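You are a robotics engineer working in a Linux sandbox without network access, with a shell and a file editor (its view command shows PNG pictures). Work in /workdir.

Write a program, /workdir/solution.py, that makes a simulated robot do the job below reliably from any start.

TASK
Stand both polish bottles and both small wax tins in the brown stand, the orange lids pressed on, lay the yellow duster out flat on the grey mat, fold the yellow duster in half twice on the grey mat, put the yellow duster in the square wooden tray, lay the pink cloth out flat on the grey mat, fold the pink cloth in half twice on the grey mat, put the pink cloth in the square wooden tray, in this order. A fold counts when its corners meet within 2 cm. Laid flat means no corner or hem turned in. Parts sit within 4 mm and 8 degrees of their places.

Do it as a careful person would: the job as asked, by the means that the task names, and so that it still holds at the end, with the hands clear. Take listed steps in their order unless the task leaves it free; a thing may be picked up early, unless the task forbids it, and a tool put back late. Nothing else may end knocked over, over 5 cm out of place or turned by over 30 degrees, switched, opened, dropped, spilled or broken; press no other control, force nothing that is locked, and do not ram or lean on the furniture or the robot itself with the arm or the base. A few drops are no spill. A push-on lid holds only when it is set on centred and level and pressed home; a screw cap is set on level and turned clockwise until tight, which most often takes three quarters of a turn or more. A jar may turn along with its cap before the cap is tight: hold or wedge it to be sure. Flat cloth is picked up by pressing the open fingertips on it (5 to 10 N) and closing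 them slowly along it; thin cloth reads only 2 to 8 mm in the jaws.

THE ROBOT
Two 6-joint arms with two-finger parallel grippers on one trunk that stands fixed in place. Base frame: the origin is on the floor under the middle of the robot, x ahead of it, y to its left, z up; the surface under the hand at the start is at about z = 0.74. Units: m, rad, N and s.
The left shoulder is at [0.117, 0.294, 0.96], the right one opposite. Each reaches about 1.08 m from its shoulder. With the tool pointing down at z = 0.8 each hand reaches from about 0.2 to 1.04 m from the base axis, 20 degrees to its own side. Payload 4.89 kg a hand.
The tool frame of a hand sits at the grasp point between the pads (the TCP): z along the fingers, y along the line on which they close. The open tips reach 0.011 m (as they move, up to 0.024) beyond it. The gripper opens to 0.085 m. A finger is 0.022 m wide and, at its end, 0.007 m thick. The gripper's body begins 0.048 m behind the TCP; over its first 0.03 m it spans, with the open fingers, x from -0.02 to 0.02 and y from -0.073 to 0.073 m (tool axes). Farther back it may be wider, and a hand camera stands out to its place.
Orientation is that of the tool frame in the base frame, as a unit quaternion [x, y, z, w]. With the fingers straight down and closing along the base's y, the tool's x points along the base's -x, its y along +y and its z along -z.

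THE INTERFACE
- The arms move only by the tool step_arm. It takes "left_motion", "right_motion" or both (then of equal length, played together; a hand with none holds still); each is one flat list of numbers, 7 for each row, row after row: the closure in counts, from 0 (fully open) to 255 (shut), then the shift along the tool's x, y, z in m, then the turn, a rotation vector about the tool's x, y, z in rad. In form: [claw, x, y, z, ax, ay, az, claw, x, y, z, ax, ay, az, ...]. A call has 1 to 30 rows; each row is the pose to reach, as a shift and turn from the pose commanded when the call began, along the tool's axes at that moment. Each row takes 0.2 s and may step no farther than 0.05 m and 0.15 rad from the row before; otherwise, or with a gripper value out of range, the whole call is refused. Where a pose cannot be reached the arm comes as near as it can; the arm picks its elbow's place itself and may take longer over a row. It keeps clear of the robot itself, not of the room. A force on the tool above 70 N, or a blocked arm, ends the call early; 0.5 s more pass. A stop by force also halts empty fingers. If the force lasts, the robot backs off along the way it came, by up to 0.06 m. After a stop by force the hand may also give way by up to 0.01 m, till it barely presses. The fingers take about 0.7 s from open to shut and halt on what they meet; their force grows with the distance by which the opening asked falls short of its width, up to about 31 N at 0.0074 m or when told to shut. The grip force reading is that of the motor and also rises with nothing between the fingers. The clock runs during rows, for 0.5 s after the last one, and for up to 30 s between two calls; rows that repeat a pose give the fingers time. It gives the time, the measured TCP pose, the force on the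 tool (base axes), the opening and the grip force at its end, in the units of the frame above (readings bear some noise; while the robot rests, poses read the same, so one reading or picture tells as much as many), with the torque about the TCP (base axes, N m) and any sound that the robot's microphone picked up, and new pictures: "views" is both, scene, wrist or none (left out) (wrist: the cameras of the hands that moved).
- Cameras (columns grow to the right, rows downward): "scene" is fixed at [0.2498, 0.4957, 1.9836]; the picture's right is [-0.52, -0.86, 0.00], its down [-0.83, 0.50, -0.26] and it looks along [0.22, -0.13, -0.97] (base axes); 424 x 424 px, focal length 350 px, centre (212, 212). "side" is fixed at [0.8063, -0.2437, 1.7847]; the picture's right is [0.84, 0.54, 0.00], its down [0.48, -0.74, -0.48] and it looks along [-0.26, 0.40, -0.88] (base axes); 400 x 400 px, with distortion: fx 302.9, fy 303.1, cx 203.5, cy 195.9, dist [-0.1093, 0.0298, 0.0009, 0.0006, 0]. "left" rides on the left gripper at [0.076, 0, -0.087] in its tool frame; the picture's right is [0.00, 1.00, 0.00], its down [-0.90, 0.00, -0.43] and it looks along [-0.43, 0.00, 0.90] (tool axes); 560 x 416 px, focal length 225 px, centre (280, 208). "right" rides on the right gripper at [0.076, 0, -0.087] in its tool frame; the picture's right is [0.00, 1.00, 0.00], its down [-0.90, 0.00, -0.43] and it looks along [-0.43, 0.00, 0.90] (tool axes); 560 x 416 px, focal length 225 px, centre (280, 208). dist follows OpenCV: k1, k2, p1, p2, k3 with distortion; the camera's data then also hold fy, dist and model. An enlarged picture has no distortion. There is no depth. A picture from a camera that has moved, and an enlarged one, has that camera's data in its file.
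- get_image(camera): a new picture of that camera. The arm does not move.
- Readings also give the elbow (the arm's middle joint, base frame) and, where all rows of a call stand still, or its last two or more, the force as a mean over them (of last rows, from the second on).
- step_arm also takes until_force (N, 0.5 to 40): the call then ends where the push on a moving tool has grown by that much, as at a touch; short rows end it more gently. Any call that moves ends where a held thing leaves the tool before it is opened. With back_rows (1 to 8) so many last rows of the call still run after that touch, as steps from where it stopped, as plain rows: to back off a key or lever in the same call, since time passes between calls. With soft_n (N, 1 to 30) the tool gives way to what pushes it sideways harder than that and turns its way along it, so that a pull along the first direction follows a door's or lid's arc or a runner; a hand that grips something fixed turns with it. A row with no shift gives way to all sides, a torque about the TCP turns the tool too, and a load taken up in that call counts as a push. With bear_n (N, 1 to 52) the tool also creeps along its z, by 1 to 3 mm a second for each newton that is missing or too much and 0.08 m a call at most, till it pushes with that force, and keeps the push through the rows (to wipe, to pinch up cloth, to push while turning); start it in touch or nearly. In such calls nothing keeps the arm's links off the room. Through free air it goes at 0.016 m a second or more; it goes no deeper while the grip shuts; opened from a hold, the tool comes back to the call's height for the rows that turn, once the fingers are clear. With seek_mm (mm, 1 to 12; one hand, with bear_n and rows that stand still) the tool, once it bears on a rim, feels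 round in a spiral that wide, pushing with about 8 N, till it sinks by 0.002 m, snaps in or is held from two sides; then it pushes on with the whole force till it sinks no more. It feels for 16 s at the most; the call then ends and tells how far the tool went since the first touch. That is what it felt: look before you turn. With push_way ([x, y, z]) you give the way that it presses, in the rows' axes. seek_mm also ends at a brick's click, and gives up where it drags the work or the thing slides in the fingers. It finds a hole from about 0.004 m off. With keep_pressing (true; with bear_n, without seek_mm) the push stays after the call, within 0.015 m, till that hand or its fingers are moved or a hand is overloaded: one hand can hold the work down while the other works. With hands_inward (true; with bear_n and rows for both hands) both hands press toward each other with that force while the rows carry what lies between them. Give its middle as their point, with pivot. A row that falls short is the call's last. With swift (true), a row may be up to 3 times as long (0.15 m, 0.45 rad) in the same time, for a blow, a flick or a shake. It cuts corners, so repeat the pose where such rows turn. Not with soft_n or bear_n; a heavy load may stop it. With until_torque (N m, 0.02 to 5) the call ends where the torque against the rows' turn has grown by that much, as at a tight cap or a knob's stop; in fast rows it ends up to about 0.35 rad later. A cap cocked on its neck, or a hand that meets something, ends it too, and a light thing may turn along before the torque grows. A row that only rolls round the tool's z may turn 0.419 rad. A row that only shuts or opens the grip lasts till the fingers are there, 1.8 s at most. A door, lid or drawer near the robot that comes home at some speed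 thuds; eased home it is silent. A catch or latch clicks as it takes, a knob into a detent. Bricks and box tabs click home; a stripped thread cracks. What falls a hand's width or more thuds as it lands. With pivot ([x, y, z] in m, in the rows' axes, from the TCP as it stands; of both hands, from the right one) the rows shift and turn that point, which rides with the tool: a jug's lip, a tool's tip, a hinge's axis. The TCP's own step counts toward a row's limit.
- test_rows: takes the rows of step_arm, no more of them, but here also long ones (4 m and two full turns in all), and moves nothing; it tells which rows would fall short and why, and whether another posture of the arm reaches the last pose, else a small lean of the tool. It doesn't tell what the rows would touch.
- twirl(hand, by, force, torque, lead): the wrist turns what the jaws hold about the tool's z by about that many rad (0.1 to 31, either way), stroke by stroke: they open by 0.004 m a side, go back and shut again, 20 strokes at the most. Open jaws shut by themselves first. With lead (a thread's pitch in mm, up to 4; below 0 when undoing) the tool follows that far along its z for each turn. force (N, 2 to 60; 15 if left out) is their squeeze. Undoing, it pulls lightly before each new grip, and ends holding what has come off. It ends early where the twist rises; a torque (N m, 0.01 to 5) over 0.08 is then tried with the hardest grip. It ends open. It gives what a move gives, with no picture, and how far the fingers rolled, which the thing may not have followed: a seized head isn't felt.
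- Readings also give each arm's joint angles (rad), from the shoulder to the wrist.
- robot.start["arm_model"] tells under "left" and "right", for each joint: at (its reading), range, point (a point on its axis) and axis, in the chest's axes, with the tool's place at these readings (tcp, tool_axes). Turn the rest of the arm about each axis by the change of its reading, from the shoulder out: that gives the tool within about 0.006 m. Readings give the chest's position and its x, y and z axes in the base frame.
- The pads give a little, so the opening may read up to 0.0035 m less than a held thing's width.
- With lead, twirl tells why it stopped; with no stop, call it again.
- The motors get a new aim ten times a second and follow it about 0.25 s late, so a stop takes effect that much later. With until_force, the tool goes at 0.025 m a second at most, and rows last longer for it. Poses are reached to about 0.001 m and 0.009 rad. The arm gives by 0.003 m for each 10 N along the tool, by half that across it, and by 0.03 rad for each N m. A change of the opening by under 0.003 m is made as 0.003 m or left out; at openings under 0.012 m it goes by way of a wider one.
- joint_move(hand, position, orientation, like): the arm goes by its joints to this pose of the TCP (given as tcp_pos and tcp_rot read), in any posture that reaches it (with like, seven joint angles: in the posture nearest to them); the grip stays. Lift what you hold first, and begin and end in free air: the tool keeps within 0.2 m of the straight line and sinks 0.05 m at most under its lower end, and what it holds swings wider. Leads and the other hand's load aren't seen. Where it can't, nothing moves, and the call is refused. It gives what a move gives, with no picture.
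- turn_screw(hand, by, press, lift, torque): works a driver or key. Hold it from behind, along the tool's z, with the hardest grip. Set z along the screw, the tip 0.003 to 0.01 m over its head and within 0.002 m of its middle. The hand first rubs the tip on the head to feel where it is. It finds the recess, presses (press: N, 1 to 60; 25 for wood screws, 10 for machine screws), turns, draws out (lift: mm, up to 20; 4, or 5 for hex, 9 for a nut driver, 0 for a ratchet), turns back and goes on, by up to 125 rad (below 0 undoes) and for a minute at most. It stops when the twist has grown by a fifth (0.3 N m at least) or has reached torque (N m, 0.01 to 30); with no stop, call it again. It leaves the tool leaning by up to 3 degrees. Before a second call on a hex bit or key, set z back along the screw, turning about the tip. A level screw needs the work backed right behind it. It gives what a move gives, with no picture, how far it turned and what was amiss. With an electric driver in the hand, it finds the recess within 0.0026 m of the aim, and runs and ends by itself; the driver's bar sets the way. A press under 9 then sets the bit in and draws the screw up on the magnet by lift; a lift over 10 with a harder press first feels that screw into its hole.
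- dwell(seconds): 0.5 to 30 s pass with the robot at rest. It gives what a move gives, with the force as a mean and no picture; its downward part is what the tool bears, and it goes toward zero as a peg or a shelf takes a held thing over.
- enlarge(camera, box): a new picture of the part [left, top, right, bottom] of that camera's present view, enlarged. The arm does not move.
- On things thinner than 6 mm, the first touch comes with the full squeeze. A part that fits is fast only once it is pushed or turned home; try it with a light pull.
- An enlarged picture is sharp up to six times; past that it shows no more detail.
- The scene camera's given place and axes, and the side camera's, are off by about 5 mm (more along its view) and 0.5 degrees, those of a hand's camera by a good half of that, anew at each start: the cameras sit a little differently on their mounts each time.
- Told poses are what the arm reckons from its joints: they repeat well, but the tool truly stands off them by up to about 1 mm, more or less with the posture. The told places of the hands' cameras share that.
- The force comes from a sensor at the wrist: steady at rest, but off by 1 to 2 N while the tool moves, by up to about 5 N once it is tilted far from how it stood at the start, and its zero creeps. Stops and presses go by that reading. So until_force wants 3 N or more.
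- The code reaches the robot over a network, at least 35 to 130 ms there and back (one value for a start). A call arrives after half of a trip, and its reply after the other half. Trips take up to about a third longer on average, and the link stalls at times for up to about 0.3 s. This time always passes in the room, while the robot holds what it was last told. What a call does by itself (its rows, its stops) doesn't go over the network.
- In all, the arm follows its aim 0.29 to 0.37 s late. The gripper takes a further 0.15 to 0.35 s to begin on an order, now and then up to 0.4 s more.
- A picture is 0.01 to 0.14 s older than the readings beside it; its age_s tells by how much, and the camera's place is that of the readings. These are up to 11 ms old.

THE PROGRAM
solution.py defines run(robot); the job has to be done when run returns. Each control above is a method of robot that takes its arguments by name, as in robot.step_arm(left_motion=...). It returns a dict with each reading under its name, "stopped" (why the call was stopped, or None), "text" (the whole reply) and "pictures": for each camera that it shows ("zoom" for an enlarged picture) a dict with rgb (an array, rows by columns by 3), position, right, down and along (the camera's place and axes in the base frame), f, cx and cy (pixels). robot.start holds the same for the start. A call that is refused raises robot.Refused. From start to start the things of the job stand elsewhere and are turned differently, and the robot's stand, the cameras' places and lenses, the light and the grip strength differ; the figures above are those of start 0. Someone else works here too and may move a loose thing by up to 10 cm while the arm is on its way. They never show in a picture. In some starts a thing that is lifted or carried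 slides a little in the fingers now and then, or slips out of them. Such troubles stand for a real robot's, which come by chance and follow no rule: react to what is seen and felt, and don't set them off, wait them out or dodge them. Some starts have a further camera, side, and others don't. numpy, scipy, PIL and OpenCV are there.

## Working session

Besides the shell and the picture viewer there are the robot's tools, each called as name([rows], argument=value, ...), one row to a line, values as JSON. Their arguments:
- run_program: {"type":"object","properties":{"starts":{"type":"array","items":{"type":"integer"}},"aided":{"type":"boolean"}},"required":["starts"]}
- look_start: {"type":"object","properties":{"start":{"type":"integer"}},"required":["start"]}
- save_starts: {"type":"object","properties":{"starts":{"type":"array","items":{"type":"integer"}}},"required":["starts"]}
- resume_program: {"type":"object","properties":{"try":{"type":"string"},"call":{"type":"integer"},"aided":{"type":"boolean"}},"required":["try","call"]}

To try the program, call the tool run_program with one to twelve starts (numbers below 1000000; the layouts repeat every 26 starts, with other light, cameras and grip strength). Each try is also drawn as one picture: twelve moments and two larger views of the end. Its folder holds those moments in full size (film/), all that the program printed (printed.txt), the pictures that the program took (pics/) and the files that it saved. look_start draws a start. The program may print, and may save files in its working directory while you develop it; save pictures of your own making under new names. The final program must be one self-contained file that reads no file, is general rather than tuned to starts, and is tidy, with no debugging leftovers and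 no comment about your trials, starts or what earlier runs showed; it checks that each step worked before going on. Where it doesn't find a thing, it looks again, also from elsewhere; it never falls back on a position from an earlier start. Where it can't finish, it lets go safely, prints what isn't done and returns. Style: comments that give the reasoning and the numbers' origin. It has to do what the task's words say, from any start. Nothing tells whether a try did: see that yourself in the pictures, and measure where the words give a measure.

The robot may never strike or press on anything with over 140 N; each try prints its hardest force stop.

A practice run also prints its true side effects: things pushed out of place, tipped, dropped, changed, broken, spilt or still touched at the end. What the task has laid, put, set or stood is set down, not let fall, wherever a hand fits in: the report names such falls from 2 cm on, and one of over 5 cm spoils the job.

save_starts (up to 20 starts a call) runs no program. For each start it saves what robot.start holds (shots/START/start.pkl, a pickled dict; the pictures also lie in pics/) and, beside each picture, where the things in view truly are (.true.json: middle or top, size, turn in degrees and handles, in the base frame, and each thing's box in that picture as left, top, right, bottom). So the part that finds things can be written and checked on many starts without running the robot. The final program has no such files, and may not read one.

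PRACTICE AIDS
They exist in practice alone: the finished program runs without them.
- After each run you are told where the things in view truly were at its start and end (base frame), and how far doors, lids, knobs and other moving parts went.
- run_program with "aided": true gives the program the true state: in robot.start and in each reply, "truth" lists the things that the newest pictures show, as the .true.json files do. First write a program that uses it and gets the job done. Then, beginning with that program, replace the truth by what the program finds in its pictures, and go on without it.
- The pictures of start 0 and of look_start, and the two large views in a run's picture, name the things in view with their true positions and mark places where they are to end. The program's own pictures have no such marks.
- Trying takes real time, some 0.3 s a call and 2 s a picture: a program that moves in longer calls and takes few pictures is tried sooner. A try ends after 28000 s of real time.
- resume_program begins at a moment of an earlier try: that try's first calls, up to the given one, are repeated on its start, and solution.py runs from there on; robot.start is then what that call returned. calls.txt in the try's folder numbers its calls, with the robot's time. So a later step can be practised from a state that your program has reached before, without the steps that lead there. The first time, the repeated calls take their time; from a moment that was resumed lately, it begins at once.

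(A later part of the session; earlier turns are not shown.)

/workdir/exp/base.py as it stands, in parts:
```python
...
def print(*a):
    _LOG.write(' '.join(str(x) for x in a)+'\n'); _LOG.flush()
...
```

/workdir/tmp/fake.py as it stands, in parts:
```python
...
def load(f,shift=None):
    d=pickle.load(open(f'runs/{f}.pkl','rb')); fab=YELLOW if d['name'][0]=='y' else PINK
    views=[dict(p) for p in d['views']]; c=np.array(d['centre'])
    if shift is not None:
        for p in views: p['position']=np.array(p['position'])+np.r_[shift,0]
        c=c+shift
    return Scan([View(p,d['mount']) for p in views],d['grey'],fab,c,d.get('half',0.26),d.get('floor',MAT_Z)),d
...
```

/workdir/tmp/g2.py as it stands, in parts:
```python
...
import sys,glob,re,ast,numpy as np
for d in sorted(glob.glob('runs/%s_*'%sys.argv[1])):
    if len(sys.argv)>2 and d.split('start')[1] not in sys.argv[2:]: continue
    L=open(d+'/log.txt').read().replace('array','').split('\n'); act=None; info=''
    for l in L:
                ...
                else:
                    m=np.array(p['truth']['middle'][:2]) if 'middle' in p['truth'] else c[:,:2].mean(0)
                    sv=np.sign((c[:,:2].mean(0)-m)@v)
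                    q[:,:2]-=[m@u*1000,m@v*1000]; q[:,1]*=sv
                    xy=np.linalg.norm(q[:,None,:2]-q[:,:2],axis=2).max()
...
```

View /workdir/tmp/m.png

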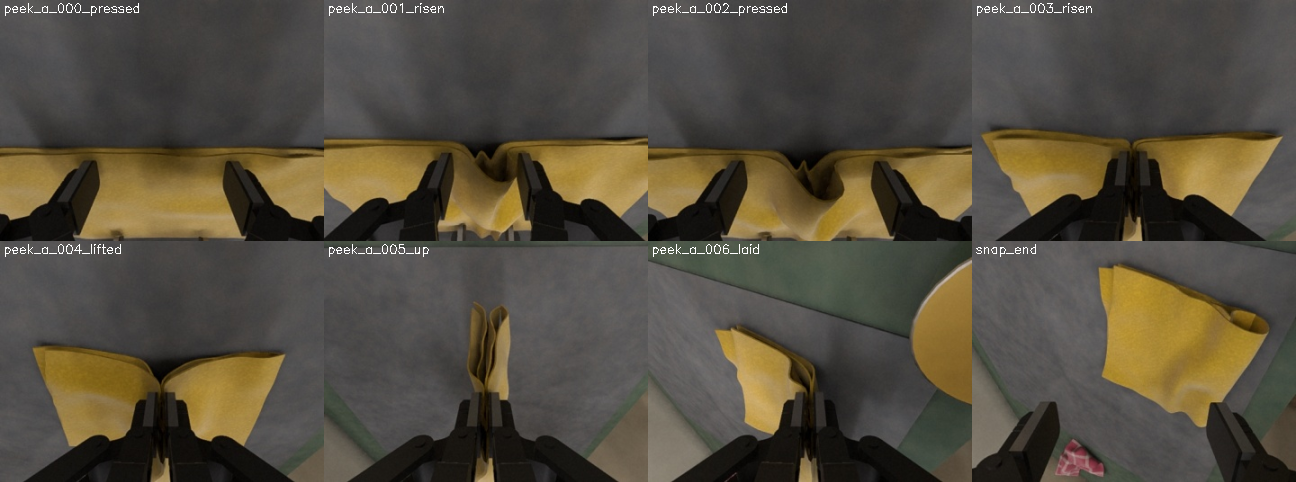

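```bash
cd /workdir; sed -i "s/m=np.array(p\['truth'\]\['middle'\]\[:2\]) if 'middle' in p\['truth'\] else c\[:,:2\].mean(0)/m=np.array(p['centre'])/; s/q\[:,:2\]-=\[m@u\*1000,m@v\*1000\]; q\[:,1\]\*=sv/q[:,:2]-=q[:,:2].mean(0); q[:,1]*=sv/" tmp/g2.py; python3 tmp/g2.py 072 | grep -v FOLD1; ls runs/072_start159/ | head -70 | tr '\n' ' '; python3 -c "
import pickle;print(pickle.load(open('runs/072_start159/scan_y08.pkl','rb'))['truth'])"
```

```text
158 y11 FOLD2 (13,2,11) (-28,5,1) (-3,1,2) (19,-9,1) xy 49 3d 49 | hump 0.036 tip 0.85 g[4.1, 4.1]
159 y6 FOLD2 (0,2,7) (-12,2,1) (2,2,1) (9,-7,5) xy 22 3d 23 | hump 0.036 tip 1.1 g[3.6, 12.4]
159 y8 STOW (-1,2,7) (-2,-2,1) (0,3,2) (3,-4,6) xy 7 3d 8 |  g[3.6]
159 p6 FOLD2 (-3,4,1) (-9,-2,14) (13,-4,9) (0,2,2) xy 22 3d 22 | hump 0.05 tip 1.1 g[4.0, 10.0]
160 y10 FOLD2 (-11,6,1) (-9,-9,19) (19,-3,1) (2,5,1) xy 31 3d 33 | hump 0.05 tip 1.1 g[3.3, 4.4]
160 y12 STOW (-5,6,1) (-12,-9,20) (12,-3,1) (4,6,1) xy 24 3d 31 |  g[3.0]
163 y8 FOLD2 (-7,6,1) (-4,-11,22) (5,1,3) (5,4,1) xy 17 3d 27 | hump 0.05 tip 1.1 g[3.8, 4.5]
163 y10 STOW (-6,5,1) (-3,-11,23) (5,2,3) (4,4,2) xy 17 3d 27 |  g[2.6]
163 y11 STOW (-4,7,1) (-9,-15,22) (7,3,3) (6,6,2) xy 25 3d 32 |  g[1.9]
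163 y12 STOW (4,3,1) (-19,-7,22) (9,1,5) (7,3,3) xy 29 3d 33 |  g[3.2]
166 y15 FOLD2 (11,1,8) (4,0,1) (-19,14,1) (4,-16,26) xy 37 3d 45 | hump 0.05 tip 0.6 g[4.3, 4.0]
167 y19 FOLD2 (15,-4,1) (-11,-9,5) (0,11,1) (-5,3,17) xy 26 3d 26 | hump 0.05 tip 1.1 g[9.5, 3.5]
174 y11 FOLD2 (-4,6,10) (-13,0,3) (-7,4,8) (24,-11,4) xy 38 3d 38 | hump 0.036 tip 1.1 g[7.6, 4.8]
175 y6 FOLD2 (-15,19,1) (-4,-5,9) (13,-14,4) (6,-1,1) xy 43 3d 43 | hump 0.05 tip 1.1 g[4.8, 3.6]
175 y13 FOLD2 (6,-3,3) (3,5,1) (-5,0,1) (-5,-2,10) xy 11 3d 13 | hump 0.05 tip 1.1 g[5.2, 10.4]
176 y9 FOLD2 (6,1,2) (8,-5,13) (4,2,13) (-18,1,4) xy 26 3d 28 | hump 0.036 tip 0.85 g[7.5, 6.0]
176 y11 STOW (3,2,3) (2,-3,9) (1,0,9) (-6,0,1) xy 8 3d 11 |  g[3.9]
179 y7 FOLD2 (3,-1,4) (-11,2,1) (7,2,1) (1,-4,3) xy 18 3d 18 | hump 0.05 tip 1.1 g[4.4, 4.0]
179 y9 STOW (0,1,7) (-4,0,1) (4,4,3) (0,-4,4) xy 8 3d 8 |  g[3.6]
183 y8 FOLD2 (10,-5,8) (8,-1,4) (-2,7,2) (-16,-2,17) xy 25 3d 27 | hump 0.036 tip 1.1 g[4.9, 6.5]
183 y11 STOW (9,-4,8) (7,0,4) (-2,8,2) (-14,-4,19) xy 23 3d 25 |  g[2.3]
183 y12 STOW (10,-4,10) (9,0,4) (0,9,2) (-19,-5,18) xy 28 3d 31 |  g[2.3]
183 y13 STOW (12,-4,13) (10,8,7) (3,17,4) (-26,-21,17) xy 47 3d 49 |  g[4.0]
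cal_left.pkl cal_right.pkl calls.txt film film.png log.txt peek_p04_011_pressed.jpg peek_p04_012_lifted.jpg peek_p04_013_up.jpg peek_p04_014_laid.jpg peek_p05_015_pressed.jpg peek_p05_016_lifted.jpg peek_p05_017_up.jpg peek_p05_018_laid.jpg peek_y04_000_pressed.jpg peek_y04_001_lifted.jpg peek_y04_002_up.jpg peek_y04_003_laid.jpg peek_y05_004_pressed.jpg peek_y05_005_lifted.jpg peek_y05_006_up.jpg peek_y05_007_laid.jpg peek_y07_008_pressed.jpg peek_y07_009_lifted.jpg peek_y07_010_laid.jpg pics printed.txt rig.pkl scan_p01.pkl scan_p01.png scan_p02.pkl scan_p02.png scan_p03.pkl scan_p03.png scan_p04.pkl scan_p04.png scan_p05.pkl scan_p05.png scan_p06.pkl scan_p06.png scan_y01.pkl scan_y01.png scan_y02.pkl scan_y02.png scan_y03.pkl scan_y03.png scan_y04.pkl scan_y04.png scan_y05.pkl scan_y05.png scan_y06.pkl scan_y06.png scan_y07.pkl scan_y07.png scan_y08.pkl scan_y08.png solution.py {'name': 'yellow duster', 'centre': [0.781, -0.104, 0.751], 'corners': [[0.698, -0.037, 0.76], [0.704, -0.181, 0.755], [0.861, -0.173, 0.759], [0.856, -0.031, 0.749]], 'top_z': 0.765, 'own_corners': [[0.855, -0.032, 0.754], [0.851, -0.033, 0.748], [0.856, -0.031, 0.749], [0.849, -0.028, 0.753]], 'lies_open': 0.26}
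```

```bash
cd /workdir; cat > tmp/pk.py <<'E'
"""tmp/pk.py RUN TAG kinds ncols scale : montage of the peeks of each TAG action"""
import sys,glob,re,cv2,numpy as np
ims=[]
for d in sorted(glob.glob('runs/%s_*'%sys.argv[1])):
    if len(sys.argv)>6 and d.split('start')[1] not in sys.argv[6:]: continue
    for l in open(d+'/log.txt'):
        if l.startswith('scan'): w=l.split(); t='%s%02d'%(w[1],int(w[2]))
        if l.startswith(sys.argv[2]):
            for k in sys.argv[3].split(','):
                if k in('next','this','nexth','thish'):
                    f=glob.glob('%s/scan_%s%02d.png'%(d,t[0],int(t[1:])+k.startswith('next')))
                    im=cv2.resize((cv2.imread(f[0])[520:] if k.endswith('h') else cv2.imread(f[0])[:520])[148:372,110:410],(360,268)) if f else None
                else:
                    f=glob.glob('%s/peek_%s_*_%s.jpg'%(d,t,k)); im=cv2.imread(f[0]) if f else None
                if im is None: im=np.zeros((268,360,3),'u1')
                im=cv2.resize(im,None,fx=float(sys.argv[5]),fy=float(sys.argv[5]),interpolation=cv2.INTER_AREA)
                cv2.putText(im,d[-3:]+t+k,(2,12),0,0.45,(255,255,255),1); ims.append(im)
n=int(sys.argv[4]); ims+=[ims[0]*0]*(-len(ims)%n)
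cv2.imwrite('tmp/m.png',np.vstack([np.hstack(ims[i:i+n]) for i in range(0,len(ims),n)]))
E
python3 tmp/pk.py 072 STOW this,pressed,lifted,next 8 0.55
```

```text
(no output)
```

View /workdir/tmp/m.png

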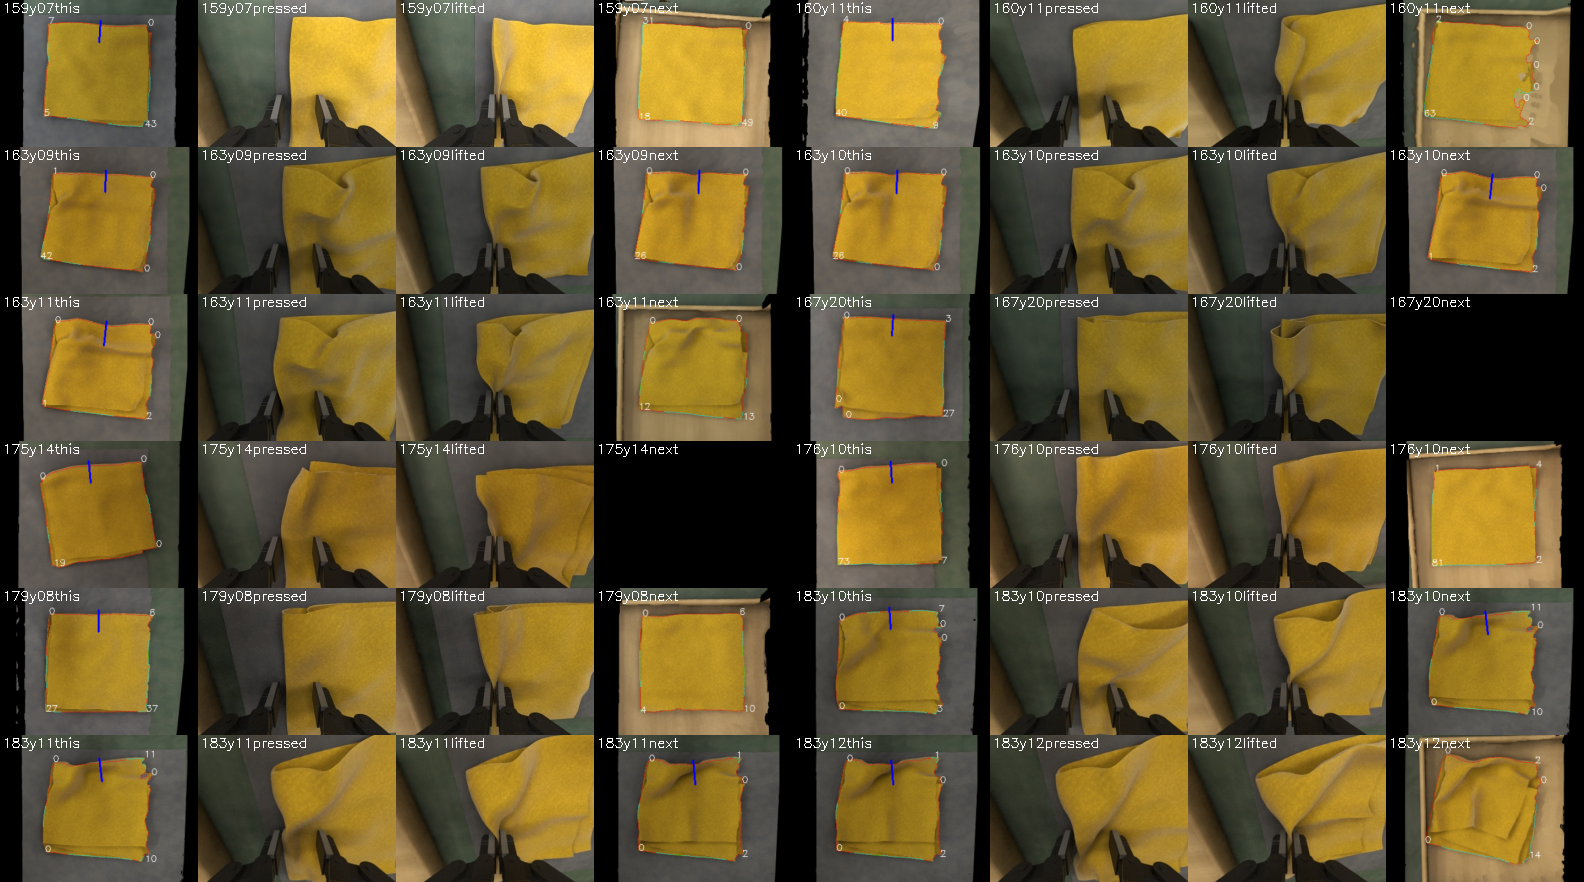

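```bash
cd /workdir; grep -n "^scan\|^[A-Z]" runs/072_start159/log.txt | cut -c1-70 | head -24; sed -n 68,100p runs/072_start159/calls.txt | cut -c1-150; python3 tmp/pk.py 072 FOLD2 lifted,up,laid,next 8 0.55
```

```text
6:PARTSFAILED skipped
8:CLOTH yellow duster
9:scan y 1 58.1 79 area 0.0158 open 0.19 e1 153 e2 226 [0.0, 0.0, 0.0,
12:ONE ['left'] [0. 1.] 0.05 -1.6 False
17:scan y 2 105.7 270 area 0.0286 open 0.33 e1 81 e2 273 [1.0, 0.0, 0.
20:PAIR 0.31 True 0.24 [-1.  0.] plain 0.39
24:TROUBLE a pinch caught too little
25:scan y 3 145.6 362 area 0.0300 open 0.35 e1 87 e2 282 [0.5, 0.0, 0.
28:PAIR 0.13 False 0.24 [-1.  0.] plain 0.39
34:scan y 4 198.2 516 area 0.0910 open 0.97 e1 292 e2 429 [0.85, 1.0, 
36:FOLD1 tip 1.1 span 0.263 [-0.71  0.71] -0.78 [array([0., 0.]), arra
45:scan y 5 249.6 663 area 0.0466 open 0.52 e1 12 e2 296 [0.6, 0.96, 1
47:FOLD2 hump 0.036 tip 1.1 span 0.11 right 0.75 [array([ 0.25, -0.25]
56:scan y 6 310.8 893 area 0.0230 open 0.26 e1 13 e2 23 [0.0, 0.41, 0.
59:SHIFT ['left'] [ 0.186 -0.029] -0.07 [[[0.0, -0.0], [0.0, 0.0]]]
60:scan y 7 340.1 961 area 0.0231 open 0.26 e1 13 e2 22 [0.0, 0.44, 0.
63:STOW ['right'] 0.01 [array([ 0.07, -0.01,  0.08])] [[[0.0, 0.0]]]
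71:scan y 8 379.3 1089 area 0.0234 open 0.26 e1 7 e2 9 [0.01, 0.5, 0.1
72:DONE
73:CLOTH pink cloth
74:scan p 1 394.1 1109 area 0.0203 open 0.24 e1 102 e2 156 [0.0, 0.0, 
77:ONE ['left'] [0. 1.] 0.05 -1.6 False
82:scan p 2 440.3 1281 area 0.0205 open 0.23 e1 162 e2 240 [0.4, 0.0, 
85:PAIR 0.07 False 0.13 [1. 0.] flip 0.44
68 110.4 s step_arm
69 111.5 s step_arm
70 114.7 s step_arm
71 116.0 s step_arm
72 123.5 s step_arm
73 125.0 s step_arm
74 125.9 s step_arm
75 127.4 s step_arm
76 128.7 s step_arm
77 130.2 s step_arm
78 131.5 s step_arm
79 135.6 s step_arm
80 139.5 s step_arm
81 139.6 s get_image
82 139.7 s enlarge
83 141.6 s step_arm
84 141.7 s enlarge
85 143.6 s step_arm
86 143.6 s enlarge
87 145.6 s step_arm
88 145.6 s enlarge
89 150.7 s step_arm
90 151.8 s step_arm
91 154.8 s step_arm
92 156.2 s step_arm
93 164.3 s step_arm
94 165.8 s step_arm
95 170.9 s step_arm
96 172.5 s step_arm
97 175.0 s step_arm
98 178.9 s step_arm
99 180.4 s step_arm
100 183.5 s step_arm
```

View /workdir/tmp/m.png

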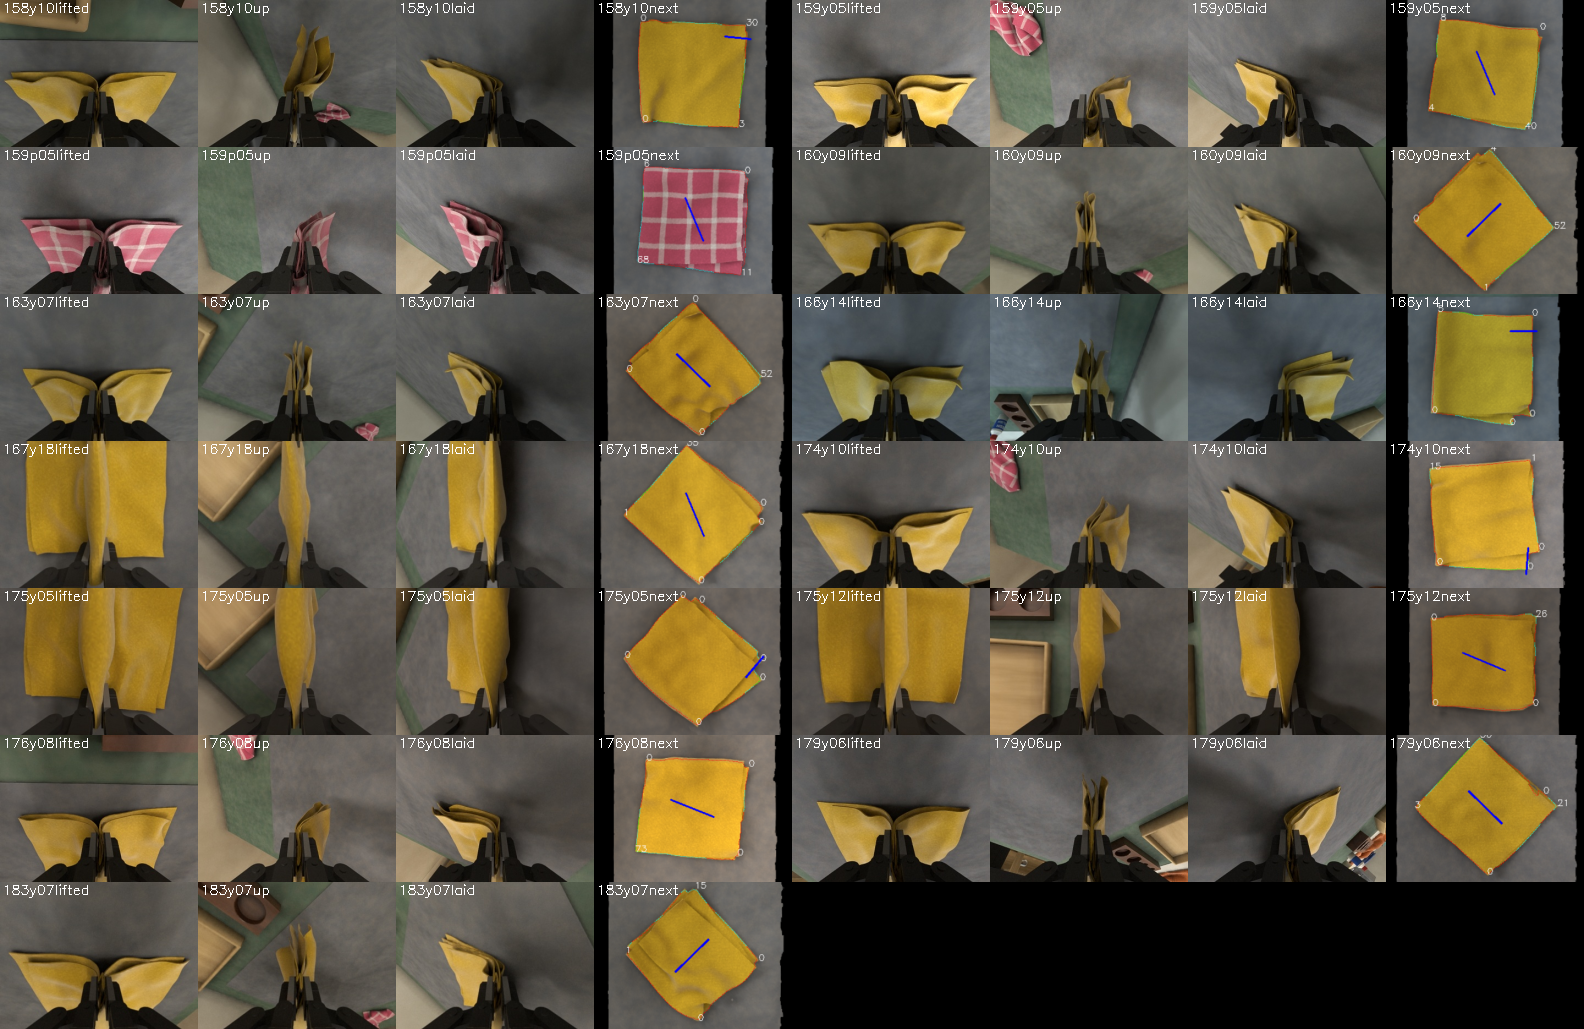

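```bash
cd /workdir; wc -l src/*; cat build.sh dev.sh; cat src/00_head.py src/90_run.py
```

```text
    74 src/00_head.py
   172 src/10_arms.py
   186 src/20_camera.py
   276 src/30_rig.py
   339 src/40_parts.py
   270 src/50_scan.py
   321 src/55_hands.py
   589 src/60_cloth.py
    33 src/90_run.py
  2260 total
#!/bin/bash
# ./build.sh exp/x.py : dev build with that main;  ./build.sh dev : real main with logs;  ./build.sh final
cd /workdir
case "$1" in
 final) cat src/*.py | grep -v '# dev$' | python3 -c "
import sys,re
s=sys.stdin.read(); s=re.sub(r'\n{4,}','\n\n\n',s); print(s.rstrip())" > solution.py ;;
 dev) cat src/*.py > solution.py ;;
 *) cat src/*.py "$@" > solution.py ;;
esac
python3 -m py_compile solution.py && cp solution.py tmp/sol.py
#!/bin/bash
# ./dev.sh "noparts=1, limit=1800"
cd /workdir; echo "V.update($1)" > tmp/v.py; ./build.sh tmp/v.py
"""Polish stand and cloth folding for a two-armed robot.

The job: stand two bottles and two tins in the stand and press the lids on; then, for each of two
cloths, lay it flat on the mat, fold it twice and put it in the tray.

Everything is measured with the hand cameras, which are first calibrated on the mat's grain. Each
step is a loop of look, act and look again, so a slip or a moved thing only costs another round.
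Lengths are in m, angles in rad, forces in N, all in the base frame unless said otherwise.
"""
import itertools
import pickle  # dev
import re
import time  # dev
from contextlib import suppress
from dataclasses import dataclass
from functools import cached_property

import cv2
import numpy as np
from scipy.optimize import least_squares
from scipy.spatial.transform import Rotation

np.set_printoptions(precision=4, suppress=True, linewidth=200)  # dev
_LOG = open('log.txt', 'w')  # dev
_T0 = time.time()  # dev
def note(*a): _LOG.write(' '.join(str(x) for x in a) + '\n'); _LOG.flush()  # dev

LEFT, RIGHT = 'left', 'right'
HANDS = (LEFT, RIGHT)
SIDE = {LEFT: 1, RIGHT: -1}

# The bench, which stands square to the robot. Its place is found anew at each start.
TABLE_Z = 0.740
MAT_Z = TABLE_Z + 0.002
MAT_HALF = np.array([0.275, 0.25])
BENCH = np.array([[-0.305, -0.585], [0.325, 0.585]])    # its corners, from the middle of the mat
WALLS = BENCH[1] + 0.01             # the back wall and the left wall

JAW = 0.085                         # full opening


class Trouble(Exception):
    """A move or a step did not go as planned; the caller looks again and decides."""


def unit(v):
    return np.asarray(v, float) / (np.linalg.norm(v) + 1e-12)


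def way(angle):
    """The level unit vector at this angle from the x axis."""
    return np.array([np.cos(angle), np.sin(angle)])


def bearing(v):
    return np.arctan2(v[1], v[0])


def across(v):
    """v turned a quarter turn to the left."""
    return np.array([-v[1], v[0]])


def turned(v, angle):
    return np.cos(angle) * np.asarray(v) + np.sin(angle) * across(v)


def wrap(angle, period=2 * np.pi):
    return (angle + period / 2) % period - period / 2


def dist(a, b):
    return float(np.linalg.norm(np.asarray(a) - np.asarray(b)))



def run(robot):
    rig = Rig(robot)
    hands = Hands(rig)
    V.update(limit=V.get('limit', 3300))  # dev
    hands.chance = np.random.default_rng(int(robot.start['pictures']['scene']['position'][0] * 1e5))  # dev
    try:
        rig.survey()
        pickle.dump((rig.mount, rig.grey, rig.mat), open('rig.pkl', 'wb'))  # dev
        tray = Tray(rig)
        tray.find()
        parts = Parts(rig, tray)
        try:
            if V.get('noparts'): rig.boxes['parts'] = (np.r_[rig.mat + [-0.32, -0.6], 0], np.r_[rig.mat + [-0.04, -0.275], 0.83]); parts.stand = rig.mat + [-0.015, -0.411]; raise Trouble('skipped')  # dev
            parts.run()
        except Trouble as trouble:
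            print('Not done:', trouble)
            note('PARTSFAILED', trouble)  # dev
        note('parts done', rig.state['time'], time.time() - _T0)  # dev
        along = way(np.pi / 2) if parts.along is None else parts.along
        rig.keep_clear_of('stand', parts.stand, along, STAND_HALF, SEAT[LID] + LID.height)
        rig.keep_clear_of('bottles', parts.stand - 0.07 * along, along, (0.045, 0.012), SEAT[BOTTLE] + BOTTLE.height - 0.006)
        for fabric in (YELLOW, PINK):
            note('CLOTH', fabric.name)  # dev
            with suppress(Spoiled):  # dev
                Cloth(rig, hands, tray, fabric).run()
                note('DONE')  # dev
            tray.level = TRAY_FLOOR + 0.014
    except Trouble as trouble:
        print('Not done:', trouble)
        note('FAILED', trouble)  # dev
    note('end', rig.state['time'], time.time() - _T0)  # dev
```

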